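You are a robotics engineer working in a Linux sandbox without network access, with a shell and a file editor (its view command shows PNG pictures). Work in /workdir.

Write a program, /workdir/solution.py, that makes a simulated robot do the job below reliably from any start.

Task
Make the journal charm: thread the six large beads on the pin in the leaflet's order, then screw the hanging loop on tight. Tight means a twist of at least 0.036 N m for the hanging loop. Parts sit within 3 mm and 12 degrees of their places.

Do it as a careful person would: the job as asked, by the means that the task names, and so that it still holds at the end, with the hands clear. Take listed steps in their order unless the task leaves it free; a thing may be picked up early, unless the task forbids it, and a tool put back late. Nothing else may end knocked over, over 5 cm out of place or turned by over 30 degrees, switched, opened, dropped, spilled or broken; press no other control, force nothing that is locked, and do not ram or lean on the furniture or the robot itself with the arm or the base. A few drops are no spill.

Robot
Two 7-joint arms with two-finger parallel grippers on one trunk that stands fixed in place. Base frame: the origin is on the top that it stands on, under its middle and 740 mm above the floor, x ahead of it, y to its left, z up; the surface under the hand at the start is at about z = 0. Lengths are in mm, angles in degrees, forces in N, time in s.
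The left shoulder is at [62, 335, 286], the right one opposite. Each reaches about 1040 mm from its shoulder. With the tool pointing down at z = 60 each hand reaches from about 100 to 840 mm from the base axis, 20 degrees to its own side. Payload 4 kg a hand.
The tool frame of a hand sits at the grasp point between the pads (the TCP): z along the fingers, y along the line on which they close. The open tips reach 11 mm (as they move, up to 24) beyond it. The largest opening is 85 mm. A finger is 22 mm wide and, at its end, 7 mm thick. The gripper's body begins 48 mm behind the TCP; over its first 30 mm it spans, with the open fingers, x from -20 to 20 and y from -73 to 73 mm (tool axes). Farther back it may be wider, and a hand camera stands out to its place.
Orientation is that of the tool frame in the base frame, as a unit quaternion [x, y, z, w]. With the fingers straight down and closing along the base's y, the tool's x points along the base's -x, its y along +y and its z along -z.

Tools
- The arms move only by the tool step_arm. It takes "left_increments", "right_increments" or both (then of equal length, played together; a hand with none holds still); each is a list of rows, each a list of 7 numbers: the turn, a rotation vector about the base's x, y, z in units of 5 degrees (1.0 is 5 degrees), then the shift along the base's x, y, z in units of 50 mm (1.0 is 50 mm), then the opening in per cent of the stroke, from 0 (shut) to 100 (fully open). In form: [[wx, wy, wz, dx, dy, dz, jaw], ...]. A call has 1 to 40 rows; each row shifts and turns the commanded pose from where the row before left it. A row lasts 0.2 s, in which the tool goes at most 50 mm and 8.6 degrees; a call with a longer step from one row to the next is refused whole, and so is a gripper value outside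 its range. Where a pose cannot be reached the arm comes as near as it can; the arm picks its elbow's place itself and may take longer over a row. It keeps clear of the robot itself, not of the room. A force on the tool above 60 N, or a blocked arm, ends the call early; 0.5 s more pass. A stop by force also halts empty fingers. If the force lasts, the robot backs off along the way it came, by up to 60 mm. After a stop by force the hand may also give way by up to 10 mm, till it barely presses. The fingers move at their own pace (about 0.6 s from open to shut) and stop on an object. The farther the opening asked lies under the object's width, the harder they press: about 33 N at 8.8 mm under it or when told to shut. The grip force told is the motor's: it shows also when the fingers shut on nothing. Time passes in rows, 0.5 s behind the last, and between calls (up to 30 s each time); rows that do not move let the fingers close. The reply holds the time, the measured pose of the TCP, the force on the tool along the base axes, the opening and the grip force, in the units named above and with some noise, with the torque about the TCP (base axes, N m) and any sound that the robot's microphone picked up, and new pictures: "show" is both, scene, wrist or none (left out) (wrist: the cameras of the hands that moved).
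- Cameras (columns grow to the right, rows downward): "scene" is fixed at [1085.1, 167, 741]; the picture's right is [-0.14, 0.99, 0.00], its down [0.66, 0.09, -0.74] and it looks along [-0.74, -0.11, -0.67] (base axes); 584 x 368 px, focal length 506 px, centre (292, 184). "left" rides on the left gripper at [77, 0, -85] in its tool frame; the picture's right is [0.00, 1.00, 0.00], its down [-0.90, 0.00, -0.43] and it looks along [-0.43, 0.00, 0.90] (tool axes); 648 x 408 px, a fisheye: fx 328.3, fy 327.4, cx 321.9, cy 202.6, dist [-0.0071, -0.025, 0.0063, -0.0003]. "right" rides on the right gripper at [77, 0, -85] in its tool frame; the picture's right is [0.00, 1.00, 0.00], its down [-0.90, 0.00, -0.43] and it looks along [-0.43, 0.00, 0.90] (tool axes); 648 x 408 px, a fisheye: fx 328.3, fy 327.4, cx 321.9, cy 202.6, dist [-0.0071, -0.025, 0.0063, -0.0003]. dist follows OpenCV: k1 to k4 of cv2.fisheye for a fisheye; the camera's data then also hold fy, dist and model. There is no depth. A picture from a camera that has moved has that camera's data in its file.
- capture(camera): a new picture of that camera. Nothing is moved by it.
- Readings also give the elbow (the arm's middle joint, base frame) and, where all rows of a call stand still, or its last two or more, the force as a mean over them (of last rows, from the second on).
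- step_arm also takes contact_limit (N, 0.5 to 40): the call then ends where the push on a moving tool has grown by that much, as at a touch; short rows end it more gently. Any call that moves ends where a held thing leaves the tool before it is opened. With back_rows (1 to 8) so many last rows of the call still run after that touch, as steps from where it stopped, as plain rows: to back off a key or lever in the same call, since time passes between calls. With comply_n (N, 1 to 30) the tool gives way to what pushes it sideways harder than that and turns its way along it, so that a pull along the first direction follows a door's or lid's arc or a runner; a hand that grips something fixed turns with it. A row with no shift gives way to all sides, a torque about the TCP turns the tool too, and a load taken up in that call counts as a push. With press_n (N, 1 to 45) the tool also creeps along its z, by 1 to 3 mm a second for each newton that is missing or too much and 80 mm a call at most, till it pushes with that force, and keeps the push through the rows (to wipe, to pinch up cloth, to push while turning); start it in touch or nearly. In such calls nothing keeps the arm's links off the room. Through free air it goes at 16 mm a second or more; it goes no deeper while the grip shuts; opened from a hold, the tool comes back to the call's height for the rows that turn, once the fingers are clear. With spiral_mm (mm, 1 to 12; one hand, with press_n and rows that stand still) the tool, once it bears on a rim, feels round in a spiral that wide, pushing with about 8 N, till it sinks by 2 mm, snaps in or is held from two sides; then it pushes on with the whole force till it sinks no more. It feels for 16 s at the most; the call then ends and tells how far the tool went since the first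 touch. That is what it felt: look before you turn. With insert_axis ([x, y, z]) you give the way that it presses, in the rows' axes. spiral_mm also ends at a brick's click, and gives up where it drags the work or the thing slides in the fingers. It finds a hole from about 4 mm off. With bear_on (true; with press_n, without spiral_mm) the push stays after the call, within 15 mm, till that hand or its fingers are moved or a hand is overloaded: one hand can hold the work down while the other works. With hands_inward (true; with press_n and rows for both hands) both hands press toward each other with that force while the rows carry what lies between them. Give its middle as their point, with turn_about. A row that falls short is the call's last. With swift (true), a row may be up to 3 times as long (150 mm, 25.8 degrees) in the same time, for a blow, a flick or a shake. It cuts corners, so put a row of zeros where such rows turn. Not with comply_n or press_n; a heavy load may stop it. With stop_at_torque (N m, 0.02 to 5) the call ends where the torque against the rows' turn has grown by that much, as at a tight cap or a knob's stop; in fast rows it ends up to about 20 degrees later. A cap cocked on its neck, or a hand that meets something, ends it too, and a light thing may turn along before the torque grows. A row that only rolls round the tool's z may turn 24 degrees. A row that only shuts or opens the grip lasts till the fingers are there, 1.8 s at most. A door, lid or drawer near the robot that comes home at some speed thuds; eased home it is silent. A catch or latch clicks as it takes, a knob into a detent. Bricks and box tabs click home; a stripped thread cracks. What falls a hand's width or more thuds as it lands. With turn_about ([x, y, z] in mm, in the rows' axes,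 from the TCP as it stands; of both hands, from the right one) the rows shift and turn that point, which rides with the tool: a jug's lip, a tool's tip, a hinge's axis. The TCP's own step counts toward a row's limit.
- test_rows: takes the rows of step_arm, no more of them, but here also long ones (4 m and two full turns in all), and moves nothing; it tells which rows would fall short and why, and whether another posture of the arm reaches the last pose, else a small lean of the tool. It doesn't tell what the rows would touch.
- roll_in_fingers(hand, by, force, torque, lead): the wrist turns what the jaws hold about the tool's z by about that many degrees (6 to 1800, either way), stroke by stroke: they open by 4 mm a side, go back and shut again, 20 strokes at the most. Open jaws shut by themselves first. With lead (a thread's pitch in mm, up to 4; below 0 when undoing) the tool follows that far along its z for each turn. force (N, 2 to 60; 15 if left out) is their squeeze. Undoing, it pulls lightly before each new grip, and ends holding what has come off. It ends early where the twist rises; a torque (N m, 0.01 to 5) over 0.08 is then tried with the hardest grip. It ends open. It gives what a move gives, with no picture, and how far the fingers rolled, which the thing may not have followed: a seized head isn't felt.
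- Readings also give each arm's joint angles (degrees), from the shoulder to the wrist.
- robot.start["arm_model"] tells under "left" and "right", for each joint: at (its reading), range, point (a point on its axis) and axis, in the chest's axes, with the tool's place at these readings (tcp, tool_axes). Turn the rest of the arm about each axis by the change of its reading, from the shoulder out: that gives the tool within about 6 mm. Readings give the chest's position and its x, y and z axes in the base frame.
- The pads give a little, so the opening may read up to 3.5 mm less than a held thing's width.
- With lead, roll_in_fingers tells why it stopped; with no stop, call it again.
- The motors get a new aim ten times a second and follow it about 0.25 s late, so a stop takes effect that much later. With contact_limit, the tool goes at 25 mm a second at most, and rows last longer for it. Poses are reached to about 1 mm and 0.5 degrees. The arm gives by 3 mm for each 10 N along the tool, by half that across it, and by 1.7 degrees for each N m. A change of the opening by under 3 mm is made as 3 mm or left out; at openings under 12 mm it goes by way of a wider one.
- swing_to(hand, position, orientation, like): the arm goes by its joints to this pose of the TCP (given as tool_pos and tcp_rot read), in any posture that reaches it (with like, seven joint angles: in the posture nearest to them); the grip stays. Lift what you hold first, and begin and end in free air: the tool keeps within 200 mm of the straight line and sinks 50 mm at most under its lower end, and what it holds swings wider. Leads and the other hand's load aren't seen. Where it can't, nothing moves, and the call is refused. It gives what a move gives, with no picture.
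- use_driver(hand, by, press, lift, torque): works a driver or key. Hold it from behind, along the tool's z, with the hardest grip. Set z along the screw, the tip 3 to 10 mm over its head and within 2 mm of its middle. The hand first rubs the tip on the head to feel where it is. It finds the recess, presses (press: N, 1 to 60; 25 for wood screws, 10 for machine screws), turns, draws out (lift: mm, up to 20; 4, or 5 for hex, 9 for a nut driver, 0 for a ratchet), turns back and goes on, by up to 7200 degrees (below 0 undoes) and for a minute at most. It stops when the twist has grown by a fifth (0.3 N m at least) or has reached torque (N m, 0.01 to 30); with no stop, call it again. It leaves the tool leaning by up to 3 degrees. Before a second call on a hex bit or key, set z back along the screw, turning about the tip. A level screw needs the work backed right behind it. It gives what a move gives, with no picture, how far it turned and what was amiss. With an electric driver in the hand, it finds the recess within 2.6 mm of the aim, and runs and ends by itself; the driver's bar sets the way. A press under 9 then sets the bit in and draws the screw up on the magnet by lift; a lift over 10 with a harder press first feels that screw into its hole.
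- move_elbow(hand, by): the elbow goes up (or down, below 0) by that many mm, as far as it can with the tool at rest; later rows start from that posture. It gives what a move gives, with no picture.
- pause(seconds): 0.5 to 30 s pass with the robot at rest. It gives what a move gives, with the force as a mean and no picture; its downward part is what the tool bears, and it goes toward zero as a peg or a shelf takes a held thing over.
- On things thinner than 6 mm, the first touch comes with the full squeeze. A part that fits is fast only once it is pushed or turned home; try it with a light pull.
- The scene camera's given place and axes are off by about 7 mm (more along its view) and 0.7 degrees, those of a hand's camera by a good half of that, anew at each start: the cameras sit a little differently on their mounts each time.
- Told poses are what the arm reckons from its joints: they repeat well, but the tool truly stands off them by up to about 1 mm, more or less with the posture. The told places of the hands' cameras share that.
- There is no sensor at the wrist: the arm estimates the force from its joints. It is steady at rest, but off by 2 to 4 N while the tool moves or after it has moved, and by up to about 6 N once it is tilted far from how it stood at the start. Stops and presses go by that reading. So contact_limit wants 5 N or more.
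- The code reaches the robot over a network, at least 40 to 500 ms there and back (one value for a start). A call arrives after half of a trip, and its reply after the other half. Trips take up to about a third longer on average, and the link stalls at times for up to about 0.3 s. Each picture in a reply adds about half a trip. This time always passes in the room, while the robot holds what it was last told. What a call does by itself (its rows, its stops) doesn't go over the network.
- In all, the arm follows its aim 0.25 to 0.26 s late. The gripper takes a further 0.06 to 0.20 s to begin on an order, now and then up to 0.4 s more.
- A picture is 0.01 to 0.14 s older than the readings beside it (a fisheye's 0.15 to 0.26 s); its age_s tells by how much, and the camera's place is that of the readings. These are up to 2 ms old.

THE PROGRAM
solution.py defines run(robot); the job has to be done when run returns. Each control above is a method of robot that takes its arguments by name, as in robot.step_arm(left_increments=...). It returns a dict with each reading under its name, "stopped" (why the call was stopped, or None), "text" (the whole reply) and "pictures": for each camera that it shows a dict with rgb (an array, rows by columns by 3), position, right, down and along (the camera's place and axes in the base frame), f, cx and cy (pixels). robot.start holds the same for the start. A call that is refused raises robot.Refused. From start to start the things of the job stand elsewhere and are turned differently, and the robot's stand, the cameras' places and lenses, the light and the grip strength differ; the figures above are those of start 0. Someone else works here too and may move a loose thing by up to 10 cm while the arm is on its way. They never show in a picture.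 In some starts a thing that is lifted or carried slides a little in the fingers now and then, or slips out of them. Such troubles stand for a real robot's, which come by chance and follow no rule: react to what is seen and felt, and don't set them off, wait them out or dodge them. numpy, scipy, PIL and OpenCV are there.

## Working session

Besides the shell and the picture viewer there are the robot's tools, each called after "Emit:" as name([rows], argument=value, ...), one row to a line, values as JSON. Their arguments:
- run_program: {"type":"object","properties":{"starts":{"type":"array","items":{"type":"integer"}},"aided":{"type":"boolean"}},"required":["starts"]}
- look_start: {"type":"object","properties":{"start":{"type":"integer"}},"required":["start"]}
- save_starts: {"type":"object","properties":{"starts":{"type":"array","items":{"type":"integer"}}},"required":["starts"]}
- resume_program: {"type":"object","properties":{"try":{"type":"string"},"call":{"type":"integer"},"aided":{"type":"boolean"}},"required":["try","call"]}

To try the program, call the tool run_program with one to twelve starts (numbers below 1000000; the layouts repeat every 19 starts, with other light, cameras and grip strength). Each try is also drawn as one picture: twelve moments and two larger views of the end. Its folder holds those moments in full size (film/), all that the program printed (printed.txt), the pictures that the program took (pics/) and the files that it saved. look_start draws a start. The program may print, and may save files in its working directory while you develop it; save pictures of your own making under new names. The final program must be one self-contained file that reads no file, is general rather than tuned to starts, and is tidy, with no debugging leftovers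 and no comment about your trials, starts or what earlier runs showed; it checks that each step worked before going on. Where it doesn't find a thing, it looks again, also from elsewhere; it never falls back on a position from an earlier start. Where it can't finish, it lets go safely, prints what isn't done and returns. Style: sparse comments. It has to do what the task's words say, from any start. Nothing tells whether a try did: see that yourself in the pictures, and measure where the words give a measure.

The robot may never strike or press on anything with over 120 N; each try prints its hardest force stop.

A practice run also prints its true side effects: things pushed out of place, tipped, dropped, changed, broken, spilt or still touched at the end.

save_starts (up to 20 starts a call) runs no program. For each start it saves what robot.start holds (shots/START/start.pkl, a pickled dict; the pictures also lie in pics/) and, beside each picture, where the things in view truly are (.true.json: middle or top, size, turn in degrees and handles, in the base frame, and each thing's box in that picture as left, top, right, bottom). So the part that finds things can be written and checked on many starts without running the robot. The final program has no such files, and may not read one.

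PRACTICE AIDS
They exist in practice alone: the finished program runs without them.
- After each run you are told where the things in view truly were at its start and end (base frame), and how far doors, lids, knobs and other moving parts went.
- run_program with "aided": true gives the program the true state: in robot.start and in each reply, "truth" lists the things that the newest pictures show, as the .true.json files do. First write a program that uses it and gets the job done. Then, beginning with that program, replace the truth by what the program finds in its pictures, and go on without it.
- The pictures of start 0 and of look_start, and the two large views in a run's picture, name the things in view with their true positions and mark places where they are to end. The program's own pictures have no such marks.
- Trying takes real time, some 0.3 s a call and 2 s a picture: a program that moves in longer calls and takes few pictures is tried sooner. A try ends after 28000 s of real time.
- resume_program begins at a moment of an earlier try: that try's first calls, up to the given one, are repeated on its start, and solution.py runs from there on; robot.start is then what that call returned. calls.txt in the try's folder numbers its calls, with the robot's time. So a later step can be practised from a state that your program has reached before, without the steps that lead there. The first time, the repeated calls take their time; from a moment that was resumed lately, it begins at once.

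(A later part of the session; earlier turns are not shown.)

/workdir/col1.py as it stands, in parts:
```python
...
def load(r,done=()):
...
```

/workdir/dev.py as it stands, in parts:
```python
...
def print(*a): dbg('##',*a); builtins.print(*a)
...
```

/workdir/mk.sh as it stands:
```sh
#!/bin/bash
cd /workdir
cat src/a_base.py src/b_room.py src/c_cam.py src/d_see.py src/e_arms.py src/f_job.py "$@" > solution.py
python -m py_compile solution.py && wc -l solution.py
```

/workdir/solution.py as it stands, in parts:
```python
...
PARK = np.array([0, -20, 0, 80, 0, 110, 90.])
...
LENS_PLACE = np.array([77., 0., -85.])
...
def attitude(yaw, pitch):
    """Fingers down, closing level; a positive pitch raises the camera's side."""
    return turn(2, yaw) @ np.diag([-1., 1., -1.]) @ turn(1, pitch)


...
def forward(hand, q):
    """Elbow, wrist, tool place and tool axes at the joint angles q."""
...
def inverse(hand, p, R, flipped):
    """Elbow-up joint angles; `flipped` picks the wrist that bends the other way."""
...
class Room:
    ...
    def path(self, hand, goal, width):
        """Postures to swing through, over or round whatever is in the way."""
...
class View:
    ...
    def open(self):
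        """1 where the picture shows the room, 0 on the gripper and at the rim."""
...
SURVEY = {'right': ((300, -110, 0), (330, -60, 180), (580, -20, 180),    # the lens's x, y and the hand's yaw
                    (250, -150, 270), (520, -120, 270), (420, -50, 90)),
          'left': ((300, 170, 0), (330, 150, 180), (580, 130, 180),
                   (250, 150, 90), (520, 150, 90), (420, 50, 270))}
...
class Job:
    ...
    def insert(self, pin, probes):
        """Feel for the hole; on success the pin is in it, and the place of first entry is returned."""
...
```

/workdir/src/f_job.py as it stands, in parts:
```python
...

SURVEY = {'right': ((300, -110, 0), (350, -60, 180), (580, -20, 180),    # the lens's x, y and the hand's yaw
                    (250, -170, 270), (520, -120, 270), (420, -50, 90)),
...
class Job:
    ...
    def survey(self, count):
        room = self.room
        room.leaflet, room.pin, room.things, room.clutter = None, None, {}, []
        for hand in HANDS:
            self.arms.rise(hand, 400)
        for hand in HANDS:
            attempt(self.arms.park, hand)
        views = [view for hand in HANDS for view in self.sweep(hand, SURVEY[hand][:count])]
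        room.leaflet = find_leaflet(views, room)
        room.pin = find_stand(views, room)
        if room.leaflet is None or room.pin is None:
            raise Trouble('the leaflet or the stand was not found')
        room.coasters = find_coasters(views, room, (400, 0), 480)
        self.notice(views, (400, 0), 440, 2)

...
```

```bash
cd /workdir; cat dev.py; cat summ.py; ls runs | tail -5; ls runs/031 | head -30
```

```text
import pickle, builtins, time as _time, traceback, inspect as _inspect
np.set_printoptions(precision=2,suppress=True,linewidth=170)
TRUTH={}; LOG=open('log.txt','w'); DEV=dict(n=0,t=0,job=None)
def dbg(*a): builtins.print('%6.1f'%DEV['t'],*a,file=LOG,flush=True)
def print(*a): dbg('##',*a); builtins.print(*a)
def tr(kind):
    t=TRUTH.get(('large ' if kind is not LOOP else '')+kind.name)
    if not t: return None
    tl=np.radians(t['tilt']); ax=np.cos(tl)*UP+np.sin(tl)*heading(t['yaw']-90)
    return np.array(t['centre'])-5.5*ax*(kind is LOOP),ax
def tpin():
    return np.array(TRUTH['charm pin']['centre'][:2]) if 'charm pin' in TRUTH else np.full(2,np.nan)
_note=Arms.note
def note(s,r):
    DEV['t']=r.get('time',DEV['t'])
    for t in r.get('truth') or []:
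        TRUTH[t['name']+(str(round(t['centre'][0]/150))+str(round(t['centre'][1]/150)) if 'cork' in t['name'] else '')]=t
    if r.get('stopped'): dbg('  STOP',r['stopped'][:140])
    txt=r.get('text') or ''
    for l in txt.splitlines():
        if 'sound' in l.lower() or 'heard' in l.lower(): dbg('  SOUND',l[:200])
    return _note(s,r)
Arms.note=note
_look=Arms.look
def look(s,hand,to=None,opening=None):
    v=_look(s,hand,to,opening)
    st=[f.function for f in _inspect.stack()[1:10] if f.function not in('view','attempt','<listcomp>','<genexpr>','retry','wrapped','look_for','views_around')]
    tag=DEV.get('kind','')+'_'+st[0]
    P=dict(s.state['pictures'][hand]); P['jpg']=cv2.imencode('.png',np.asarray(P.pop('rgb'),np.uint8),[cv2.IMWRITE_PNG_COMPRESSION,1])[1]
    pickle.dump(dict(P=P,tool=v.tool,width=v.width,hand=hand,truth=dict(TRUTH),now=s.state.get('truth'),tag=tag,q=s.room.joints[hand]),open('v%03d_%s.pkl'%(DEV['n'],tag),'wb'))
    dbg('  look',DEV['n'],tag,hand,v.tool); DEV['n']+=1
    return v
Arms.look=look
def wrap(owner,name,after=None,before=None):
    f=getattr(owner,name) if not isinstance(owner,dict) else owner[name]
    def wrapped(*a,**k):
        if before: before(*a,**k)
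        r=f(*a,**k)
        if after:
            try: after(r,*a,**k)
            except Exception: dbg(traceback.format_exc())
        return r
    if isinstance(owner,dict): owner[name]=wrapped
    else: setattr(owner,name,wrapped)
def err(th):
    t=tr(th.kind)
    return '' if t is None else 'ERR %s ang %.0f true axis %s'%(th.centre-t[0],angle_between(th.axis,t[1]),t[1])
def a_survey(r,j,n):
    pickle.dump({h:(c.shift,c.white) for h,c in j.arms.cameras.items()},open('cam.pk','wb'))
    dbg('survey',j.room.leaflet,j.room.pin,j.room.coasters,'clutter',j.room.clutter)
    for k,t in j.room.things.items(): dbg('   ',k.name,t.centre,err(t))
wrap(Job,'survey',a_survey)
wrap(Job,'locate_pin',lambda r,j:dbg('pin',j.room.pin,'ERR',j.room.pin-tpin()))
wrap(Job,'mount',before=lambda j,k:(DEV.update(kind=k.name.split()[0]),dbg('=== mount',k.name)))
wrap(Job,'inspect',lambda r,j,*a:dbg('inspect',r.centre,r.axis,r.floor,err(r)))
wrap(Job,'measure_from_above',lambda r,j,*a:dbg('above',r.centre,r.floor,err(r)))
wrap(Room,'grips',lambda g,*a,**k:all(f.function!='resting_place' for f in _inspect.stack()[:6]) and dbg('grip cost %.1f'%g.cost,g.hand,g.held,g.axis,None if g.axis is None else 'pitch %.0f tilt %.0f'%(upright_pitch(UP@g.axes),upright_pitch(g.axis)),g.width,g.flipped))
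def inhand(j):
    th,g=j.load; t=tr(th.kind); p,R=j.arms.pose(j.hand)
    return 'held %s axis %s'%(g.held,g.axis)+('' if t is None else ' TRUE %s %s'%((t[0]-p)@R,t[1]@R))+' w %.1f f %.0f'%(j.arms.width(j.hand),j.arms.state[j.hand+'_grip_force'])
wrap(Job,'pick',lambda r,j,*a:dbg('picked w %.1f sq %.0f'%(j.arms.width(j.hand),j.arms.squeeze(j.hand)),j.load[1].held))
wrap(Job,'take_aim',lambda r,j:dbg('aim',r,'ERR',r-tpin(),inhand(j)))
wrap(Job,'insert',lambda r,j,*a:dbg('insert',r,j.arms.pose(j.hand)[0]))
wrap(Job,'on_pin',lambda r,j,k:dbg('on_pin',r,tr(k)))
wrap(Job,'put_down',lambda r,j:dbg('put down',j.arms.pose(j.hand)[0]))
wrap(globals(),'find_axis',lambda r,*a:dbg('  axis',r,len(a[0])))
wrap(globals(),'find_centre',lambda r,*a:dbg('  centre',r[0],'%.2f %.2f'%r[1:]))
wrap(globals(),'refine_pin',lambda r,*a:dbg('  find_pin',r[0],'%.2f'%r[1]))
wrap(Arms,'call',lambda r,s,c,**k:c=='roll_in_fingers' and dbg('roll',r['fingers rolled'],s.pose(k['hand'])[0],r[k['hand']+'_force'],r[k['hand']+'_torque']))
_run=run
def run(robot):
    t0=_time.process_time()
    try: _run(robot)
    except Exception:
        dbg(traceback.format_exc()); raise
    print('robot time %.0f cpu %.0f'%(DEV['t'],_time.process_time()-t0))
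def _elb(r,s,c,**k):
    e=r.get('right_elbow')
    if e is not None and e[1]<-339 and (s.room.leaflet is None or abs(s.room.leaflet.facing-90)<45): dbg('  ELBOW',c,e,r['right_joint angles'])
wrap(Arms,'call',_elb)
import sys,re,glob
import numpy as np
for d in sys.argv[1:]:
    L=open(d+'/log.txt').read().splitlines()
    print('==',d)
    for l in L:
        if 'STOP' in l and 'twist' not in l or 'SOUND' in l or '##  ' in l or 'stopped' in l or 'put down' in l or 'Trace' in l: print(l[:200])
        m=re.search(r'grip cost ([\d.inf]+)',l)
        if m and float(m.group(1))>14: print(l[:200])
        m=re.search(r'(inspect|above) .*ERR \[(.*?)\] ang (\d+)',l)
        if m:
            e=np.array(m.group(2).split(),float)
            if np.linalg.norm(e)>2.2 or int(m.group(3))>7: print(l[:200])
        m=re.search(r'aim .*ERR \[(.*?)\] held \[(.*?)\] axis \[(.*?)\] TRUE \[(.*?)\] \[(.*?)\]',l)
        if m:
            e,h,a,th,ta=[np.array(g.split(),float) for g in m.groups()]
            dd=h-th; dd-=ta*(dd@ta)
            if np.linalg.norm(e)>1.3 or np.linalg.norm(dd)>1.7 or abs(a@ta)<.99: print(l[:200])
    r=[float(l.split()[2]) for l in L if ' roll ' in l]; print('   rolled',r,sum(r))
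031_start220
031_start221
031_start222
032_start222
033_start222ls: cannot access 'runs/031': No such file or directory
```

```bash
cd /workdir; cat src/c_cam.py src/d_see.py
```

```text
# ---------------------------------------------------------------- pictures

def sample(image, pixels):
    flat = np.asarray(pixels, np.float32).reshape(-1, 2)
    count = len(flat)
    flat = np.vstack([flat, np.zeros((-count % 512, 2), np.float32)]).reshape(-1, 512, 2)
    values = cv2.remap(image, flat[..., 0], flat[..., 1], cv2.INTER_LINEAR, borderMode=cv2.BORDER_REPLICATE)
    return values.reshape((-1,) + image.shape[2:])[:count].reshape(np.shape(pixels)[:-1] + image.shape[2:])


def blur(image, sigma):
    return cv2.GaussianBlur(image, (0, 0), sigma)


def climb(score, start, steps, rounds, span=2):
    """Maximise score(rows of parameters) on ever finer grids."""
    best = np.asarray(start, float)
    offsets = grid(*[np.arange(-span, span + 1)] * len(best)) * steps
    for _ in range(rounds):
        trials = best + offsets
        values = score(trials)
        best, offsets = trials[values.argmax()], offsets / 2
    return best, values.max()


@dataclass
class Camera:
    hand: str
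    shift: np.ndarray = field(default_factory=lambda: np.zeros(3))    # of the lens from its told place
    white: np.ndarray = field(default_factory=lambda: np.ones(3))


class View:
    """A hand camera's picture, with the pose of the tool that carried it."""

    def __init__(self, picture, tool, width, camera):
        self.rgb = np.asarray(picture['rgb'], np.float32)
        self.axes = Rotation.from_matrix(np.column_stack([picture[k] for k in ('right', 'down', 'along')])).as_matrix()
        self.tool, self.tool_axes, self.width = tool, self.axes @ LENS_AXES.T, width
        self.camera = camera
        self.focal = np.array([picture['f'], picture.get('fy', picture['f'])])
        self.middle = np.array([picture['cx'], picture['cy']])
        self.bend = np.r_[picture['dist'][::-1], 1]

    @property
    def lens(self):
        return self.to_base(LENS_PLACE + self.camera.shift)

    def to_base(self, points):
        return self.tool + points @ self.tool_axes.T

    def to_tool(self, points):
        return (points - self.tool) @ self.tool_axes

    def from_tool(self):
        """The same view with the tool frame as its world."""
        view = copy.copy(self)
        view.tool, view.tool_axes, view.axes = np.zeros(3), np.eye(3), LENS_AXES
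        return view

    def project(self, points):
        v = (points - self.lens) @ self.axes
        off = norm(v[..., :2]) + 1e-9
        angle = np.minimum(np.arctan2(off, v[..., 2]), 1.4)
        return v[..., :2] * (angle * np.polyval(self.bend, angle ** 2) / off)[..., None] * self.focal + self.middle

    def blank(self, mask, points):
        cv2.fillConvexPoly(mask, cv2.convexHull(np.round(self.project(points)).astype(np.int32)), 0)

    @cached_property
    def tint(self):
        """log(R/G), log(G/B) and log brightness, with the table as the neutral colour."""
        logs = np.log(blur(self.rgb, .7) / np.float32(self.camera.white) + 8)
        return logs @ np.float32([[1, 0, 1 / 3], [-1, 1, 1 / 3], [0, -1, 1 / 3]])

    @cached_property
    def open(self):
        """1 where the picture shows the room, 0 on the gripper and at the rim."""
        mask = np.zeros(self.rgb.shape[:2], np.uint8)
        cv2.circle(mask, tuple(int(c) for c in self.middle), 325, 1, -1)
        cv2.rectangle(mask, (0, 0), mask.shape[::-1], 0, 4)
        tip, half = tip_reach(self.width), self.width / 2
        parts = (grid((-11.5, 11.5), (half - .4, half + 8), (tip - 38, tip + .5)),
                 grid((-8, 8), (half + 4, half + 17), (tip - 38, tip - 11)),
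                 np.vstack([grid((-14, 14), (half + 2, half + 33), (tip - 36,)),
                            grid((-20, 20), (half + 2, 12), (-50,)), grid((-20, 16), (12, 76), (-72,))]),
                 grid((-20, 30), (0, 45), (-58, -80)))
        for part, s in itertools.product(parts, (-1, 1)):
            self.blank(mask, self.to_base(part * [1, s, 1]))
        return mask.astype(np.float32)


def finger_outline(width):
    """Points on the fingers' edges in the tool frame, each edge's direction and its outward side."""
    tip, half = tip_reach(width) - .25, width / 2 - .27
    rows = []
    for s in (-1, 1):
        rows += [[(x, s * half, tip), (1, 0, 0), (0, 0, 1)] for x in np.linspace(-6, 6, 7)]
        rows += [[(-10.45, s * half, tip - z), (0, 0, 1), (-1, 0, 0)] for z in np.linspace(6, 32, 10)]
        rows += [[(10.45, s * (half + y), tip - 2), (0, 1, 0), (0, 0, 1)] for y in range(1, 6)]
    return np.array(rows, float).swapaxes(0, 1)


def calibrate(views):
    """Find the camera's true place from the fingers' outline, and its colour cast from the table."""
    camera, first = views[0].camera, views[0]
    points, along, outward = finger_outline(first.width)
    points, along, outward = (first.project(first.to_base(points + d)) for d in (0, .1 * along, .1 * outward))
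    normals = unit((along - points)[:, ::-1] * [1, -1])
    normals *= np.sign(((outward - points) * normals).sum(1))[:, None]
    greys = [blur(view.rgb.mean(2), .8) for view in views]
    outline = finger_outline(first.width)[0]

    def sharpness(shifts, reach):
        pixels = first.project(first.to_base(outline - (shifts @ LENS_AXES.T)[:, None]))
        steps = [sample(grey, pixels + reach * normals) - sample(grey, pixels - reach * normals) for grey in greys]
        return sum(np.tanh(step / 60).mean(1) for step in steps)

    rough, _ = climb(lambda s: sharpness(s, 2.5), np.zeros(3), (.8, .8, 1), 1, 16)
    fine, _ = climb(lambda s: sharpness(s, .8), rough, (.3, .3, .8), 4, 4)
    camera.shift = camera.shift + LENS_AXES @ fine

    table = grid(np.arange(200, 700, 8), np.arange(-180, 260, 8), [0])
    colours = np.vstack([sample(view.rgb, pixels)[sample(view.open, pixels) > .9]
                         for view in views for pixels in [view.project(table)]])
    colours = (colours + 1) / (colours + 1).mean(1, keepdims=True)
    camera.white = np.median(colours, 0)
    camera.white = np.median(colours[norm(colours - camera.white) < .1], 0)


# ---------------------------------------------------------------- finding things

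WEIGHTS = np.float32([1, 1, .35])
CORK, PAPER = np.float32([.26, .31, -.36]), np.float32([0, 0, .45])
PRINT_DEPTH = (.8, 1, 1)    # printed colours against the real ones
GOLD_DISC = (161., 68.)
STEP_ICONS = np.array([(-54, 262), (26, 262), (106, 262), (186, 262), (-134, 129), (-54, 129)], float)


def band(inner, outer, step):
    """A filter that averages over a ring, or over a disc if `inner` is below 0."""
    span = np.arange(-int(outer / step) - 1, int(outer / step) + 2) * step
    r = np.hypot(span, span[:, None])
    kernel = np.clip((outer - r) / step + .5, 0, 1) * np.clip((r - inner) / step + .5, 0, 1)
    return np.float32(kernel / kernel.sum())


def background(tint, size):
    coded = np.clip(tint * [100, 100, 50] + [128.5, 128.5, -50], 0, 255).astype(np.uint8)
    return np.float32((cv2.medianBlur(coded, size) - [128, 128, -50]) / [100, 100, 50])


def likeness(tint, ground, kind):
    """How far each colour has gone from that of the ground toward the kind's: about 0 to 1."""
    cork = np.clip(ground[..., :1] / CORK[0], 0, 1)
    wanted = (np.float32(kind.tint) - cork * CORK) * WEIGHTS
    change, size = (tint - ground) * WEIGHTS, norm(wanted)
    along = (change * wanted).sum(-1) / size
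    aside = np.maximum((change ** 2).sum(-1) - along ** 2, 0)
    part = np.clip(along / size, 0, None)
    return np.minimum(1.4 * part, 1) * np.exp(-aside / 2 / (.05 + .25 * size * np.minimum(part, 1)) ** 2) \
        * np.clip(3.2 - part, 0, 1)


class Chart:
    """Views laid onto a level plane."""

    def __init__(self, views, room, middle, reach, step, height):
        self.step = step
        x, y = (c + np.arange(-reach, reach + step, step) for c in middle[:2])
        self.points = vec(x[:, None], y, height)
        self.layers = []
        for view in views:
            mask = view.open.copy()
            view.blank(mask, np.vstack([[-25, 0, z] + 85 * circle(12) for z in (0, 135)]))
            if room.leaflet is not None:
                view.blank(mask, room.leaflet.outline())
            if room.pin is not None:
                base = np.r_[room.pin, 0]
                view.blank(mask, np.vstack([base + (STAND_RADIUS + 2) * circle(24) + z * UP for z in (0, STAND_TOP)]))
                view.blank(mask, np.vstack([base + 13 * circle(12) + z * UP for z in (10, PIN_TIP + 5)]))
            pixels = view.project(self.points)
            sight = view.lens - self.points
            weight = sample(mask, pixels) * np.clip(unit(sight)[..., 2] - .45, 0, None) * (300 / norm(sight)) ** 2
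            if room.leaflet is not None:
                weight *= room.leaflet.wall_distance(self.points) > 40
            self.layers.append((sample(view.tint, pixels), np.float32(weight)))

    def fuse(self, scores, margin):
        """The weighted mean of one score map a view; views count where they see `margin` all round."""
        kernel = np.uint8(band(-9, margin, self.step) > 0)
        weights = [cv2.erode(weight, kernel) for _, weight in self.layers]
        return sum(s * w for s, w in zip(scores, weights)) / (sum(weights) + .004)

    def peaks(self, score, least, spacing, count):
        score, found = score.copy(), []
        while len(found) < count and score.max() > least:
            at = np.unravel_index(score.argmax(), score.shape)
            found.append((score[at], self.points[at]))
            score[norm(self.points - self.points[at]) < spacing] = 0
        return found

    def discs(self, feature, radius, least, count):
        """Places where the feature is high within the radius and low just outside it."""
        def mean(kernel):
            return cv2.filter2D(total, -1, kernel) / (cv2.filter2D(seen, -1, kernel) + .01)

        seen = sum(weight for _, weight in self.layers)
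        total = sum(feature(tint) * weight for tint, weight in self.layers) / (seen + 1e-6) * (seen > 0)
        seen = np.float32(seen > 0)
        score = mean(band(.7 * radius, radius, self.step)) - mean(band(radius, 1.25 * radius, self.step))
        score *= cv2.filter2D(seen, -1, band(0, radius, self.step)) > .4
        return [point for _, point in self.peaks(score, least, 1.5 * radius, count)]

    def parts(self, kinds):
        """For each kind, the likely places as (score, point), the best first."""
        grounds = [background(tint, int(22 / self.step) * 2 + 1) for tint, _ in self.layers]
        found = {}
        for kind in kinds:
            kernel = band(-9, kind.radius, self.step)
            around = band(kind.radius + 3, kind.radius + 7, self.step)
            maps = [likeness(tint, ground, kind) for (tint, _), ground in zip(self.layers, grounds)]
            scores = [cv2.filter2D(m, -1, kernel) - cv2.filter2D(m, -1, around) for m in maps]
            found[kind] = self.peaks(self.fuse(scores, kind.radius), .15, 14, 4)
        return found


def sheet_match(views, poses):
    """How well the print shows for rows of foot x, foot y and facing."""
    cells = -160 + 80 * np.arange(5.)
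    inked = np.vstack([STEP_ICONS, grid(cells - 31, [262]), grid(cells[:3] - 31, [129]), grid(cells[1:], [210]),
                       grid(cells[:2], [77]), grid([80], np.arange(25, 120, 15)), GOLD_DISC + 29 * circle(8)[:, :2]])
    blank = np.vstack([grid(cells[:4] - 22, (30, 90)), grid(cells[:4] + 22, (30, 90)), grid(cells - 22, (170, 225)),
                       grid(cells + 22, (170, 225)), grid([130, 192], (20, 115)), grid([-203, 204], (20, 140, 280))])
    sheet = Leaflet(vec(poses[:, :1], poses[:, 1:2], 0), poses[:, 2:])
    total = count = 0
    for view in views:
        means = []
        for spots in (blank, inked):
            pixels = view.project(sheet.face_point(*spots.T))
            seen, light = sample(view.open, pixels), sample(view.tint, pixels)[..., 2]
            mean = (seen * light).sum(1) / (seen.sum(1) + 1e-6)
            means.append((mean, (seen * abs(light - mean[:, None])).sum(1) / (seen.sum(1) + 1e-6), seen.sum(1)))
        (paper, spread, a), (ink, _, b) = means
        total, count = total + (paper - ink - 2 * spread) * np.minimum(a, b), count + np.minimum(a, b)
    return total / (count + 8)


def fit_leaflet(views, guesses):
    guess = guesses[sheet_match(views, guesses).argmax()]
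    pose, match = climb(lambda poses: sheet_match(views, poses), guess, (3, 3, 1.2), 3, 3)
    return Leaflet(np.r_[pose[:2], 0], pose[2]) if match > .35 else None


def find_leaflet(views, room):
    """The picture of the gold cap anchors the sheet; the rest of the print tells how it is turned."""
    chart = Chart(views, room, (400, 0), 520, 5, GOLD_DISC[1] * np.sin(SHEET_SLOPE))
    gold = chart.fuse([blur(tint[..., 1], 2.2) for tint, _ in chart.layers], 10)
    guesses = grid(np.arange(-16, 17, 8), np.arange(-16, 17, 8), np.arange(0, 360, 2.))
    guesses[:, :2] -= Leaflet(np.zeros(3), guesses[:, 2]).face_point(*np.array(GOLD_DISC))[:, :2]
    for _, point in chart.peaks(gold, .3, 80, 3):
        leaflet = fit_leaflet(views, guesses + point * [1, 1, 0])
        if leaflet:
            return leaflet
    return None


def read_order(view, leaflet):
    """The beads as the icons of the steps show them, or None if they can't be told."""
    leaflet = fit_leaflet([view], np.r_[leaflet.foot[:2], leaflet.facing] + grid((-8, 0, 8), (-8, 0, 8), (-3, 0, 3)))
    if leaflet is None:
        return None

    def at_icons(image, offsets):
        spots = STEP_ICONS[:, None] + offsets
        return np.median(sample(image, view.project(leaflet.face_point(spots[..., 0], spots[..., 1]))), 1)

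    on_icon, on_paper = grid((-4, 0, 4), (-4, 0, 4)), grid((-6, 0, 6), (-24, -32))
    icons = at_icons(view.tint, on_icon) - at_icons(view.tint, on_paper) + PAPER
    misfit = norm((icons[:, None] - PRINT_DEPTH * np.array([kind.tint for kind in BEADS])) * WEIGHTS)
    steps, chosen = linear_sum_assignment(misfit ** 2)
    if at_icons(view.open, on_icon).min() < .9 or misfit[steps, chosen].max() > .4:
        return None
    return [BEADS[i] for i in chosen]


def find_stand(views, room):
    def dark(tint):
        level = cv2.resize(background(tint[::4, ::4], 25), tint.shape[1::-1])[..., 2]
        return np.clip((level - tint[..., 2]) / .5, 0, 1) * (norm(tint[..., :2]) < .25)

    found = Chart(views, room, (400, 0), 400, 2, STAND_TOP).discs(dark, STAND_RADIUS, .36, 1)
    return found[0][:2] if found else None


def find_coasters(views, room, middle, reach):
    def cork(tint):
        return np.exp(-(norm(tint[..., :2] - CORK[:2]) / .2) ** 2)

    return [p[:2] for p in Chart(views, room, middle, reach, 2, COASTER_TOP).discs(cork, COASTER_RADIUS, .55, 4)]


# ---------------------------------------------------------------- measuring

def square_to(axes):
    first = unit(np.cross(axes, [.28, .96, .013]))
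    return first, np.cross(axes, first)


def spread_axes(limit, step):
    """Directions up to `limit` degrees from upright."""
    rings = [(t, max(1, round(360 * np.sin(np.radians(t)) / step))) for t in np.arange(0, limit + 1, step)]
    return np.vstack([np.cos(np.radians(t)) * UP + np.sin(np.radians(t)) * circle(n) for t, n in rings])


class Patch:
    """A thing's surroundings as one view shows them, square to the line of sight."""
    STEP, HALF = .4, 70
    RAYS = circle(32)[:, :2]

    def __init__(self, view, kind, point):
        self.kind, self.lens, self.far = kind, view.lens, norm(point - view.lens)
        self.sight = unit(point - self.lens)
        self.plane = np.array(square_to(self.sight))
        span = np.arange(-self.HALF, self.HALF + 1) * self.STEP
        pixels = view.project(point + vec(span, span[:, None]) @ self.plane)
        tint = sample(view.tint, pixels)
        self.open = blur(sample(view.open, pixels), 1) ** 4
        dy, dx = np.gradient(blur(tint * WEIGHTS, .7), self.STEP, axis=(0, 1))
        self.edges = np.dstack([(dx * dx).sum(2), 2 * (dx * dy).sum(2), (dy * dy).sum(2), self.open])
        self.light = np.ascontiguousarray(tint[..., 2])
        ground = background(tint, 111)
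        self.like = blur(np.float32(likeness(tint, ground, kind)), 1)
        self.brass = np.clip((tint - ground)[..., 1] / .25, 0, 1)

    def pixel(self, points):
        d = points - self.lens
        return d @ self.plane.T * (self.far / self.STEP / (d @ self.sight))[..., None] + self.HALF

    def outline(self, centres, axes):
        """The strength of the edges along the silhouette, and how much more of the kind's colour lies inside."""
        reach = extent(self.kind, axes @ (self.RAYS @ self.plane).T) - .35
        sides = (np.arange(32)[:, None] + np.arange(-5, 6)) % 32
        radii = reach[..., sides] / np.cos(np.arange(-5, 6) * np.pi / 16)
        normals = self.RAYS[sides[np.arange(32), radii.argmin(-1)]]
        scale = self.far / self.STEP / ((centres - self.lens) @ self.sight)
        pixels = self.pixel(centres)[..., None, :] + (scale[..., None] * radii.min(-1))[..., None] * self.RAYS
        (xx, xy, yy, seen), (nx, ny) = np.moveaxis(sample(self.edges, pixels), -1, 0), np.moveaxis(normals, -1, 0)
        strength = np.log1p(np.sqrt(np.maximum(xx * nx * nx + xy * nx * ny + yy * ny * ny, 0)) / .04)
        colour = sample(self.like, pixels - 3.5 * normals) - sample(self.like, pixels + 3.5 * normals)
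        return [(term * seen).sum(-1) / (seen.sum(-1) + 2) for term in (strength, colour)]

    def hole(self, centres, axes):
        """How much darker the near end's hole is than the face round it."""
        facing = -axes @ self.sight
        ends = centres + ((self.kind.half - HOLE_DEPTH) * np.sign(facing))[..., None] * axes
        rim = 3 * circle(8)[:, :2] @ np.stack(square_to(axes), -2)
        around = np.sort(sample(self.light, self.pixel(ends[..., None, :] + rim)), -1)[..., :4].mean(-1)
        middle = self.pixel(ends)
        shown = np.clip((abs(facing) - .2) / .25, 0, 1) * sample(self.open, middle)
        if self.kind is LOOP:
            shown = shown * (facing < 0)
        contrast = around - sample(self.light, middle)
        return np.maximum(contrast / (abs(contrast) + .35), -.5 * facing ** 4) * shown

    def ring(self, centres, axes):
        """How much of the loop's ring shows beside its cap, at whatever roll fits best."""
        across = circle(8)[:4, :2] @ np.stack(square_to(axes), -2)
        along, aside = RING_RADIUS * circle(12)[:, :2].T
        offsets = (RING_OFFSET + along)[:, None] * axes[..., None, None, :] + aside[:, None] * across[..., None, :]
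        flat = offsets @ self.plane.T
        beside = norm(flat) > extent(LOOP, (unit(flat) @ self.plane * axes[..., None, None, :]).sum(-1)) + .7
        pixels = self.pixel(centres[..., None, None, :] + offsets)
        return ((2 * sample(self.brass, pixels) - .8) * sample(self.open, pixels) * beside).mean(-1).max(-1)

    def mark(self, centres, axes):
        """The evidence for the axis: a bead's hole, or the loop's ring."""
        hole = self.hole(centres, axes)
        return self.ring(centres, axes) + .3 * hole if self.kind is LOOP else hole

    def match(self, centres, axes):
        strength, colour = self.outline(centres, axes)
        return strength + colour + .8 * self.mark(centres, axes)


def resting(kind, places, axes):
    """Centres of a thing that rests on these points."""
    return places + extent(kind, axes[..., 2])[..., None] * UP


def find_axis(views, kind, point):
    """The axis of a thing that rests near the point, and how plainly it shows in the better views."""
    patches = [Patch(view, kind, point + kind.half * UP) for view in views]
    axes, spots = spread_axes(100 if kind is LOOP else 90, 10), [point] * len(views)
    for step, span in ((1., 4), (.35, 3)):
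        offsets = step * grid(*[np.arange(-span, span + 1)] * 2, [0])
        scores = np.array([patch.match(resting(kind, spot + offsets, axes[:, None]), axes[:, None])
                           for patch, spot in zip(patches, spots)])
        leaning = np.minimum(abs(axes[:, 2] * norm(axes[:, :2])), .3)
        best = (scores.max(2).mean(0) - (1. if kind is LOOP else .15) * leaning).argmax()
        axis, spots = axes[best], spots + offsets[scores[:, best].argmax(1)]
        axes = unit(axis + .05 * grid(*[np.arange(-3, 4)] * 2) @ np.array(square_to(axis)))
    marks = sorted(patch.mark(resting(kind, spot, axis), axis) for patch, spot in zip(patches, spots))
    if axis[2] > np.cos(np.radians(15)):
        axis = UP.copy()
    elif abs(axis[2]) < np.sin(np.radians(12)):
        axis = unit(axis * [1, 1, 0])
    return axis, np.mean(marks[-2:])


def find_centre(views, kind, point, axis):
    """The centre, at the height of the given one, and how well the kind's colour fills the outline there."""
    def match(shifts):
        return sum(patch.match(point + vec(*shifts.T, 0), axis) for patch in patches)

    patches = [Patch(view, kind, point) for view in views]
    shift, _ = climb(match, np.zeros(2), (.6, .6), 1, 8)
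    shift, fit = climb(match, shift, (.3, .3), 3)
    centre = point + np.r_[shift, 0]
    return centre, np.mean([patch.outline(centre, axis)[1] for patch in patches]), fit / len(views)


def is_small(views, kind, point, fit):
    """Whether a small bead of the same colour, resting near the point, fits the views better."""
    twin = replace(kind, **SMALL_BEAD)
    return kind.has_small_twin and find_centre(views, twin, resting(twin, point, UP), UP)[2] > fit + .2


def is_loop(views, kind, point, fit):
    """Whether what was taken for a bead of the loop's colour is the loop, which fits the views about as well."""
    if kind is LOOP or not kind.resembles(LOOP):
        return False
    axis, _ = find_axis(views, LOOP, point)
    return find_centre(views, LOOP, resting(LOOP, point, axis), axis)[2] > fit - .25


def find_in_hand(views, kind, held, axis):
    """Centre and axis of the gripped thing in the tool frame.

    A slide along the line of sight can't be seen; one along the thing's axis is taken as the likeliest."""
    patches = [Patch(view.from_tool(), kind, held) for view in views]
    seen, level = unit(np.cross(patches[0].sight, [0, 1, 0])), unit(axis * [1, 0, 1])
    slide = seen + 4 * (seen @ level) * level
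    across = np.array([slide / (slide @ seen), [0, 1, 0]])
    turns, best = np.array(square_to(axis)), np.zeros(4)
    for step, spans in ((1., (8, 1, 4)), (.35, (3, 2, 2))):
        shifts = best[:2] + step * grid(*[np.arange(-n, n + 1) for n in spans[:2]])
        leans = best[2:] + .2 * step * grid(*[np.arange(-spans[2], spans[2] + 1)] * 2)
        scores = sum(p.match(held + shifts @ across, unit(axis + leans @ turns)[:, None]) for p in patches)
        scores = scores / len(patches) - norm(leans * [.8, .3])[:, None] - .05 * norm(shifts)
        lean, shift = np.unravel_index(scores.argmax(), scores.shape)
        best = np.r_[shifts[shift], leans[lean]]
    centre, leaning = held + best[0] * across[0], unit(axis + best[2:] @ turns)
    plain = np.mean([patch.mark(centre + best[1] * across[1], leaning) for patch in patches]) > .45
    return centre, leaning if plain and angle_between(leaning, axis) > 5 else axis


def shaft_match(view, places, lowest):
    """How plainly a thin upright line shows at these places, from the given height up to the pin's tip."""
    points = vec(places[:, :1], places[:, 1:], np.linspace(lowest + 3, PIN_TIP - 1.5, 12))
    side = 2.4 * unit(np.cross(UP, points - view.lens))
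    pixels = view.project(np.array([points, points - side, points + side]))
    middle, *sides = sample(view.tint, pixels) * WEIGHTS
    seen = sample(view.open, pixels).min(0)
    return (np.log1p(norm(sides - middle).min(0) / .1) * seen).sum(1) / (seen.sum(1) + 2)


def find_pin(views, near):
    """The bare pin's place from views all round, or None; each camera's squint is solved for with it."""
    offsets, rows, bearings = np.arange(-11, 11, .1), [], []
    for view in views:
        side = unit(np.cross(UP, np.r_[near, 0] - view.lens))[:2]
        match = np.convolve(shaft_match(view, near + offsets[:, None] * side, PIN_COLLAR), np.ones(7) / 7, 'same')
        if match.max() > .55:
            rows.append([*side, *(view.camera.hand == hand for hand in HANDS)])
            bearings.append(offsets[match.argmax()])
    if len(rows) < 3:
        return None
    rows, bearings = np.vstack([rows, np.diag([.1, .1, .3, .3])]), np.r_[bearings, np.zeros(4)]
    solution = np.linalg.lstsq(rows, bearings, rcond=None)[0]
    return near + solution[:2] if abs(rows @ solution - bearings).max() < 2 else None


def refine_pin(views, room):
    """The pin's place in near views, from its bare length and the top bead, and how well it shows."""
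    def match(places):
        shaft = [shaft_match(view, places, room.stack_top()) for view in views]
        bead = [sum(patch.outline(vec(*places.T, level), UP)) for patch in patches]
        return bare * np.mean(shaft, 0) + (1 - bare) * np.mean(bead or [0], 0) / 2 - .02 * norm(places - room.pin) ** 2

    bare = np.clip((PIN_TIP - room.stack_top()) / 30, .3, 1)
    patches = []
    if bare < 1:
        level = room.stack_top() - room.stack[-1].half
        patches = [Patch(view, room.stack[-1], np.r_[room.pin, level]) for view in views]
    place, _ = climb(match, room.pin, (.4, .4), 1, 15)
    return climb(match, place, (.2, .2), 2)


def colour_at(view, kind, centre):
    """The share of the kind's colour where such a thing would be."""
    ground = np.float32([0, 0, np.median(view.tint[..., 2][view.open > 0])])
    offsets = np.vstack([r * kind.radius * circle(12)[:, :2] for r in (.4, .55, .7)])
    pixels = view.project(centre + offsets @ np.array(square_to(unit(centre - view.lens))))
    seen = sample(view.open, pixels)
    return (likeness(sample(view.tint, pixels), ground, kind) * seen).sum() / (seen.sum() + 2)


def shows(view, kind, centre):
    """Whether the thing is to be seen upright at about this place."""
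    if kind is not LOOP:
        return colour_at(view, kind, centre) > .45
    offsets = grid(np.arange(-1.5, 1.6, .5), np.arange(-1.5, 1.6, .5), np.arange(-4, 3))
    return Patch(view, kind, centre).match(centre + offsets, UP).max() > 2.1
```

```bash
cd /workdir; ls runs | tail -20; for d in runs/032_start222 runs/033_start222; do ls $d | head -5; cat $d/printed.txt | tail -20; done; grep -n "blocked" -B3 -A3 runs/03[123]_start222/calls.txt | head -60
```

```text
029_start210
029_start211
030_start107
030_start119
030_start121
030_start200
031_start200
031_start212
031_start213
031_start214
031_start215
031_start216
031_start217
031_start218
031_start219
031_start220
031_start221
031_start222
032_start222
033_start222
calls.txt
film
film.png
printed.txt
solution.py
time 429.0
stopped stopped (right hand): the arm was blocked (upper arm on something outside); the commanded pose is now the measured one
right_joint angles [20.7, -6.9, 7.3, 82.5, -14.0, 77.7, 79.5]
right_elbow [16.0, -352.8, 704.2]
right_tool_pos [425.4, -169.6, 514.3]
right_force [-0.4, -2.4, 0.5]
left_joint angles [0.3, -20.1, 0.5, 80.1, 0.0, 109.9, 90.1]
calls.txt
film
film.png
printed.txt
solution.py
time 427.3
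stopped None
right_joint angles [24.0, -3.2, 7.4, 82.1, -18.8, 69.4, 76.9]
right_elbow [41.0, -343.8, 706.2]
right_tool_pos [460.8, -113.1, 519.1]
right_force [-1.0, -1.9, -1.1]
left_joint angles [0.3, -20.1, 0.6, 80.1, 0.0, 109.9, 90.1]
```

```bash
cd /workdir; ./mk.sh; cat > /tmp/el.py <<'E'
import sys; sys.path.insert(0,'/workdir')
from solution import *
import pickle,glob
for x,y,yaw in SURVEY['right']+((365,-60,180),(380,-60,180),(365,-50,180)):
    R=attitude(yaw,25); q=inverse('right',np.array([x,y,450])-R@LENS_PLACE,R,False)
    print(x,y,yaw,q.round(1),forward('right',q)[0].round(1),forward('right',q)[2].round(0))
print('park',forward('right',PARK)[0], forward('right',PARK)[2])
for f in sorted(glob.glob('/workdir/shots/*/start.pkl')):
    n=int(f.split('/')[-2])
    if n%19==13:
        s=pickle.load(open(f,'rb'))
        q=np.array(s['right_joint angles'])
        print(n,s['right_tool_pos'],s['right_elbow'],q,forward('right',q)[0].round(1))
E
python /tmp/el.py
```

```text
1585 solution.py
300 -110 0 [ 28.5  21.1   0.   79.4 -11.9 101.5 151.4] [ 193.2 -257.6  678.3] [ 334. -110.  340.]
350 -60 180 [ 65.1  -0.6   0.  106.5  25.   65.3 -73.9] [  58.  -334.3  706.6] [316. -60. 340.]
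580 -20 180 [ 41.1  22.6   0.   77.2  18.3  62.1 -47.1] [ 181.9 -223.6  674.2] [546. -20. 340.]
250 -170 270 [ -1.4 -16.1   0.  118.8 -25.5  79.1  96.7] [ -56.5 -327.1  690.1] [ 250. -204.  340.]
520 -120 270 [  5.6  21.3   0.   79.1 -25.4  78.2  89.4] [ 212.4 -315.   677.8] [ 520. -154.  340.]
420 -50 90 [  51.    37.8    0.    51.7   16.4  109.6 -138.1] [ 222.2 -129.6  618.4] [420. -16. 340.]
365 -60 180 [ 62.5   0.3   0.  105.6  24.6  64.2 -71.4] [  60.9 -328.3  706.6] [331. -60. 340.]
380 -60 180 [ 60.1   1.2   0.  104.6  24.2  63.3 -69. ] [  64.5 -322.1  706.5] [346. -60. 340.]
365 -50 180 [ 63.4   1.5   0.  104.3  24.7  64.6 -72.2] [  64.8 -320.4  706.5] [331. -50. 340.]
park [ -83.92207631 -330.          681.22265483] [ 242.01381909 -330.          533.57465527]
13 [409.4, -209.5, 329.6] [126.8, -334.0, 701.0] [  1.3   9.5 -20.9  92.6   3.4  78.5 157.4] [ 129.4 -328.4  700.8]
5010 [404.3, -220.0, 284.5] [133.1, -339.1, 699.9] [ -2.2  10.4 -23.5 100.3   4.4  70.2 157.6] [ 135.9 -332.9  699.7]
5029 [418.5, -191.0, 281.4] [162.8, -344.1, 692.9] [ -4.3  14.8 -32.1  96.8   8.3  70.7 150.3] [ 167.2 -338.1  692.6]
```

```bash
cd /workdir; sed -i "s/(350, -60, 180)/(365, -50, 180)/; s/self.arms.rise(hand, 400)/self.arms.rise(hand, SHEET_TOP + 60)/" src/f_job.py; grep -n "365, -50\|SHEET_TOP + 60" src/f_job.py; ./mk.sh dev.py
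```

```text
3:SURVEY = {'right': ((300, -110, 0), (365, -50, 180), (580, -20, 180),    # the lens's x, y and the hand's yaw
75:            self.arms.rise(hand, SHEET_TOP + 60)
1667 solution.py
```

Emit:
run_program(starts=[5029,5010,222,13], aided=true)

```text
start 5029: the program ran to its end; ended at 643 s after 215 calls; force stops 0; side effects: none; picture: runs/034_start5029/film.png
truly, at the start (base frame, mm): large black bead middle [367.0, -46.0, 5.0], turned -129.0 degrees; large teal bead middle [542.0, -125.0, 7.0], turned 168.0 degrees; large cream bead middle [492.0, -86.0, 8.0], turned -147.0 degrees; large red bead middle [576.0, 226.0, 14.0], turned -116.0 degrees; large blue bead middle [461.0, -2.0, 6.0], turned -84.0 degrees; large yellow bead middle [437.0, -72.0, 6.0], turned 113.0 degrees; hanging loop middle [546.0, 10.0, 6.0], turned -113.0 degrees; leaflet middle [565.0, -268.0, 133.0], turned -179.0 degrees; charm pin middle [450.0, 95.0, 67.0], turned 180.0 degrees; small red bead middle [559.0, 191.0, 11.0], turned 175.0 degrees; small teal bead middle [320.0, 70.0, 11.0], turned -180.0 degrees; cork coaster middle [285.0, 95.0, 3.0], turned -180.0 degrees; cork coaster middle [597.0, 158.0, 3.0], turned 175.0 degrees
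truly, at the end (base frame, mm): large black bead middle [450.0, 95.0, 46.0], turned -118.0 degrees; large teal bead middle [450.0, 95.0, 57.0], turned -176.0 degrees; large cream bead middle [450.0, 95.0, 72.0], turned -131.0 degrees; large red bead middle [450.0, 95.0, 88.0], turned -134.0 degrees; large blue bead middle [450.0, 95.0, 101.0], turned -68.0 degrees; large yellow bead middle [450.0, 95.0, 113.0], turned 125.0 degrees; hanging loop middle [450.0, 95.0, 130.0], turned 31.0 degrees
order: black bead, teal bead, cream bead, red bead, blue bead, yellow bead
black bead is on the pin
teal bead is on the pin
cream bead is on the pin
red bead is on the pin
blue bead is on the pin
yellow bead is on the pin
hanging loop is on the pin
  no free way for the right arm
hanging loop is tight
robot time 643 cpu 14

start 5010: the program ran to its end; ended at 677 s after 217 calls; force stops 0; side effects: none; picture: runs/034_start5010/film.png
truly, at the start (base frame, mm): large black bead middle [367.0, -46.0, 5.0], turned -129.0 degrees; large teal bead middle [542.0, -125.0, 7.0], turned 168.0 degrees; large cream bead middle [492.0, -86.0, 8.0], turned -147.0 degrees; large red bead middle [576.0, 226.0, 14.0], turned -116.0 degrees; large blue bead middle [461.0, -2.0, 6.0], turned -84.0 degrees; large yellow bead middle [437.0, -72.0, 6.0], turned 113.0 degrees; hanging loop middle [546.0, 10.0, 6.0], turned -113.0 degrees; leaflet middle [565.0, -268.0, 133.0], turned -179.0 degrees; charm pin middle [450.0, 95.0, 67.0], turned 180.0 degrees; small red bead middle [559.0, 191.0, 11.0], turned 175.0 degrees; small teal bead middle [320.0, 70.0, 11.0], turned -180.0 degrees; cork coaster middle [285.0, 95.0, 3.0], turned -180.0 degrees; cork coaster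 middle [597.0, 158.0, 3.0], turned 175.0 degrees
truly, at the end (base frame, mm): large black bead middle [450.0, 95.0, 46.0], turned -117.0 degrees; large teal bead middle [450.0, 95.0, 57.0], turned -177.0 degrees; large cream bead middle [450.0, 95.0, 72.0], turned -130.0 degrees; large red bead middle [450.0, 95.0, 88.0], turned -130.0 degrees; large blue bead middle [450.0, 95.0, 101.0], turned -64.0 degrees; large yellow bead middle [450.0, 95.0, 113.0], turned 125.0 degrees; hanging loop middle [450.0, 95.0, 130.0], turned 27.0 degrees
order: black bead, teal bead, cream bead, red bead, blue bead, yellow bead
black bead is on the pin
teal bead is on the pin
cream bead is on the pin
red bead is on the pin
blue bead is on the pin
yellow bead is on the pin
hanging loop is on the pin
hanging loop is tight
robot time 677 cpu 12

start 222: the program ran to its end; ended at 655 s after 226 calls; force stops 0; side effects: none; picture: runs/034_start222/film.png
truly, at the start (base frame, mm): large black bead middle [367.0, -46.0, 5.0], turned -129.0 degrees; large teal bead middle [542.0, -125.0, 7.0], turned 168.0 degrees; large cream bead middle [492.0, -86.0, 8.0], turned -147.0 degrees; large red bead middle [576.0, 226.0, 14.0], turned -116.0 degrees; large blue bead middle [461.0, -2.0, 6.0], turned -84.0 degrees; large yellow bead middle [437.0, -72.0, 6.0], turned 113.0 degrees; hanging loop middle [546.0, 10.0, 6.0], turned -113.0 degrees; leaflet middle [565.0, -268.0, 133.0], turned -179.0 degrees; charm pin middle [450.0, 95.0, 67.0], turned 180.0 degrees; small teal bead middle [320.0, 70.0, 11.0], turned -180.0 degrees; cork coaster middle [285.0, 95.0, 3.0], turned -180.0 degrees; small red bead middle [559.0, 191.0, 11.0], turned 175.0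 degrees; cork coaster middle [597.0, 158.0, 3.0], turned 175.0 degrees
truly, at the end (base frame, mm): large black bead middle [450.0, 95.0, 46.0], turned -95.0 degrees; large teal bead middle [450.0, 95.0, 57.0], turned -177.0 degrees; large cream bead middle [450.0, 95.0, 72.0], turned -129.0 degrees; large red bead middle [450.0, 95.0, 88.0], turned -130.0 degrees; large blue bead middle [450.0, 95.0, 101.0], turned -68.0 degrees; large yellow bead middle [450.0, 95.0, 113.0], turned 125.0 degrees; hanging loop middle [450.0, 95.0, 130.0], turned 26.0 degrees
order: black bead, teal bead, cream bead, red bead, blue bead, yellow bead
  the black bead has moved
black bead is on the pin
teal bead is on the pin
cream bead is on the pin
red bead is on the pin
blue bead is on the pin
yellow bead is on the pin
hanging loop is on the pin
hanging loop is tight
robot time 655 cpu 13

start 13: the program ran to its end; ended at 609 s after 214 calls; force stops 0; side effects: none; picture: runs/034_start13/film.png
truly, at the start (base frame, mm): large black bead middle [367.0, -46.0, 5.0], turned -129.0 degrees; large teal bead middle [542.0, -125.0, 7.0], turned 168.0 degrees; large cream bead middle [492.0, -86.0, 8.0], turned -147.0 degrees; large red bead middle [576.0, 226.0, 14.0], turned -116.0 degrees; large blue bead middle [461.0, -2.0, 6.0], turned -84.0 degrees; large yellow bead middle [437.0, -72.0, 6.0], turned 113.0 degrees; hanging loop middle [546.0, 10.0, 6.0], turned -113.0 degrees; leaflet middle [565.0, -268.0, 133.0], turned -179.0 degrees; charm pin middle [450.0, 95.0, 67.0], turned 180.0 degrees; small red bead middle [559.0, 191.0, 11.0], turned 175.0 degrees; small teal bead middle [320.0, 70.0, 11.0], turned -180.0 degrees; cork coaster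 middle [285.0, 95.0, 3.0], turned -180.0 degrees; cork coaster middle [597.0, 158.0, 3.0], turned 175.0 degrees
truly, at the end (base frame, mm): large black bead middle [450.0, 95.0, 46.0], turned -118.0 degrees; large teal bead middle [450.0, 95.0, 57.0], turned -174.0 degrees; large cream bead middle [450.0, 95.0, 72.0], turned -130.0 degrees; large red bead middle [450.0, 95.0, 88.0], turned -132.0 degrees; large blue bead middle [450.0, 95.0, 101.0], turned -67.0 degrees; large yellow bead middle [450.0, 95.0, 113.0], turned 125.0 degrees; hanging loop middle [450.0, 95.0, 130.0], turned 34.0 degrees
order: black bead, teal bead, cream bead, red bead, blue bead, yellow bead
black bead is on the pin
teal bead is on the pin
cream bead is on the pin
red bead is on the pin
blue bead is on the pin
yellow bead is on the pin
hanging loop is on the pin
  no free way for the right arm
hanging loop is tight
robot time 609 cpu 15
```

```bash
cd /workdir; for s in 5029 5010 222 13; do echo == $s; grep ELBOW runs/034_start$s/log.txt | head; done; grep -B12 -A25 "no free way" runs/034_start13/log.txt | cut -c1-200
```

```text
== 5029
   1.0   ELBOW step_arm [148.8, -344.2, 697.0] [-4.8, 12.9, -32.5, 90.6, 7.0, 78.4, 151.6]
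   2.0   ELBOW step_arm [149.9, -344.1, 696.9] [-4.8, 13.0, -32.5, 90.6, 7.1, 78.4, 151.5]
  40.4   ELBOW swing_to [10.0, -339.1, 704.0] [4.2, -6.9, 1.2, 76.9, -8.8, 81.8, 40.8]
== 5010
== 222
== 13
  38.0   ELBOW swing_to [9.9, -339.1, 703.9] [4.2, -6.9, 1.0, 76.7, -8.6, 81.8, 40.8]
 337.4 above [550.86   7.79   6.  ] 0.0 ERR [-0.2  -0.06  0.  ] ang 0 true axis [-0.92  0.39  0.  ]
 341.1   look 55 hanging_pick right [545.2   9.9  25.4]
 341.1   centre [550.71   7.94   6.  ] 0.73 3.51
 344.2 picked w 12.2 sq 19 [-5.96  0.   19.39]
 358.5   look 56 hanging_take_aim right [367.8  76.  159. ]
 360.2   look 57 hanging_take_aim right [431.5 100.3 159. ]
 360.2   find_pin [450.84  95.26] 1.26
 360.2 aim [450.84  95.26] ERR [0.84 0.26] held [-5.96  0.   19.39] axis [ 1. -0.  0.] TRUE [-5.5   0.38 19.24] [ 1. -0. -0.] w 12.2 f 20
 364.7 insert [432.11 100.28 136.96] [431.7 100.1 133.2]
 367.9   look 58 hanging_on_pin right [431.7 100.  179.2]
 367.9 on_pin True (array([450. ,  95. , 127.5]), array([0., 0., 1.]))
 367.9 ## hanging loop is on the pin
 367.9 ##   no free way for the right arm
 430.6 roll 450.0 [449.4  94.9 148.5] [0.1, -0.6, -2.2] [-0.08, 0.25, 0.19]
 464.4 roll 450.0 [450.2  95.2 147.5] [0.2, 1.4, -2.4] [-0.45, 0.17, 0.14]
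 507.3 roll 450.0 [449.9  95.7 146.6] [0.8, -0.3, -2.4] [-0.05, 0.38, 0.13]
 541.3 roll 450.0 [449.6  95.6 147.2] [2.0, 0.4, -0.9] [-0.15, 0.45, 0.01]
 589.9   STOP the twist at the wrist rose to the torque asked for
 589.9 roll 398.0 [449.5  95.5 145.9] [0.1, -0.5, -1.7] [0.0, 0.24, 0.27]
 601.6   STOP the twist at the wrist rose to the torque asked for
 601.6 roll 2.0 [449.5  95.4 145.8] [0.7, 0.3, -2.8] [-0.16, 0.27, 0.06]
 604.8   look 59 hanging_on_pin left [450.   95.9 188.3]
 604.8 on_pin True (array([450. ,  95. , 124.5]), array([0., 0., 1.]))
 604.8 ## hanging loop is tight
 609.2 ## robot time 609 cpu 15
```

```bash
cd /workdir; grep -n "survey\|^ *[0-9.]* pin " runs/034_start13/log.txt | cut -c1-400; sed -n '/^ *1[5-9][0-9]\b/p' runs/034_start13/calls.txt | cut -c1-220 | sed -n 20,50p; grep -l "no free way" runs/0[23]*/printed.txt; cat tpath.py | head -50
```

```text
8:  63.1 survey Leaflet(foot=array([ 564.29, -168.98,    0.  ]), facing=np.float64(90.5)) [450.  96.] [array([286.,  96.]), array([596., 160.])] clutter [array([320.,  72.,  12.]), array([560., 194.,  12.])]
22:  98.5 pin [449.99  95.36] ERR [-0.01  0.36]
169 334.0 s swing_to
170 336.4 s swing_to
171 337.4 s step_arm
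172 338.6 s step_arm
173 340.1 s step_arm
174 341.1 s step_arm
175 342.4 s step_arm
176 344.2 s step_arm
177 347.1 s swing_to
178 349.9 s swing_to
179 352.6 s swing_to
180 355.3 s swing_to
181 356.9 s swing_to
182 358.5 s step_arm
183 360.2 s step_arm
184 362.1 s step_arm
185 364.7 s step_arm
186 365.9 s step_arm
187 366.9 s step_arm
188 367.9 s step_arm
189 373.7 s swing_to
190 376.4 s swing_to
191 380.0 s swing_to
192 383.6 s swing_to
193 386.5 s swing_to
194 389.6 s swing_to
195 392.7 s swing_to
196 393.7 s step_arm
197 396.7 s step_arm
198 397.5 s step_arm
199 430.6 s roll_in_fingers
runs/034_start13/printed.txt
runs/034_start5029/printed.txt
from data import *
for i in (8,12):
    v=views(RUNS[i],'hanging_grip')[0]; r=troom(v.truth); r.stack=BEADS; th=r.things.pop(LOOP); h=v.hand
    p=v.tool+70*UP; q0=inverse(h,p,v.tool_axes,v.q[5]<0); r.joints[h]=q0
    held=v.to_tool(th.centre)*[1,0,1]
    for pitch in (90,):
        q,c=r.threading_poses(h,LOOP,np.array([6,0,19.5]),pitch); c=c+.02*norm((q-q0)*[1,1,1,1,1,1,.3])
        print(i,h,q0,r.leaflet,r.pin)
        for j in np.argsort(c)[:5]:
            if not np.isfinite(c[j]): break
            try:
                P=r.path(h,q0,q[j],12); print('  ',c[j],q[j]); 
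                for w in P: print('       ',w,forward(h,w)[2])
            except Trouble as e: print('  ',c[j],q[j],e)
```

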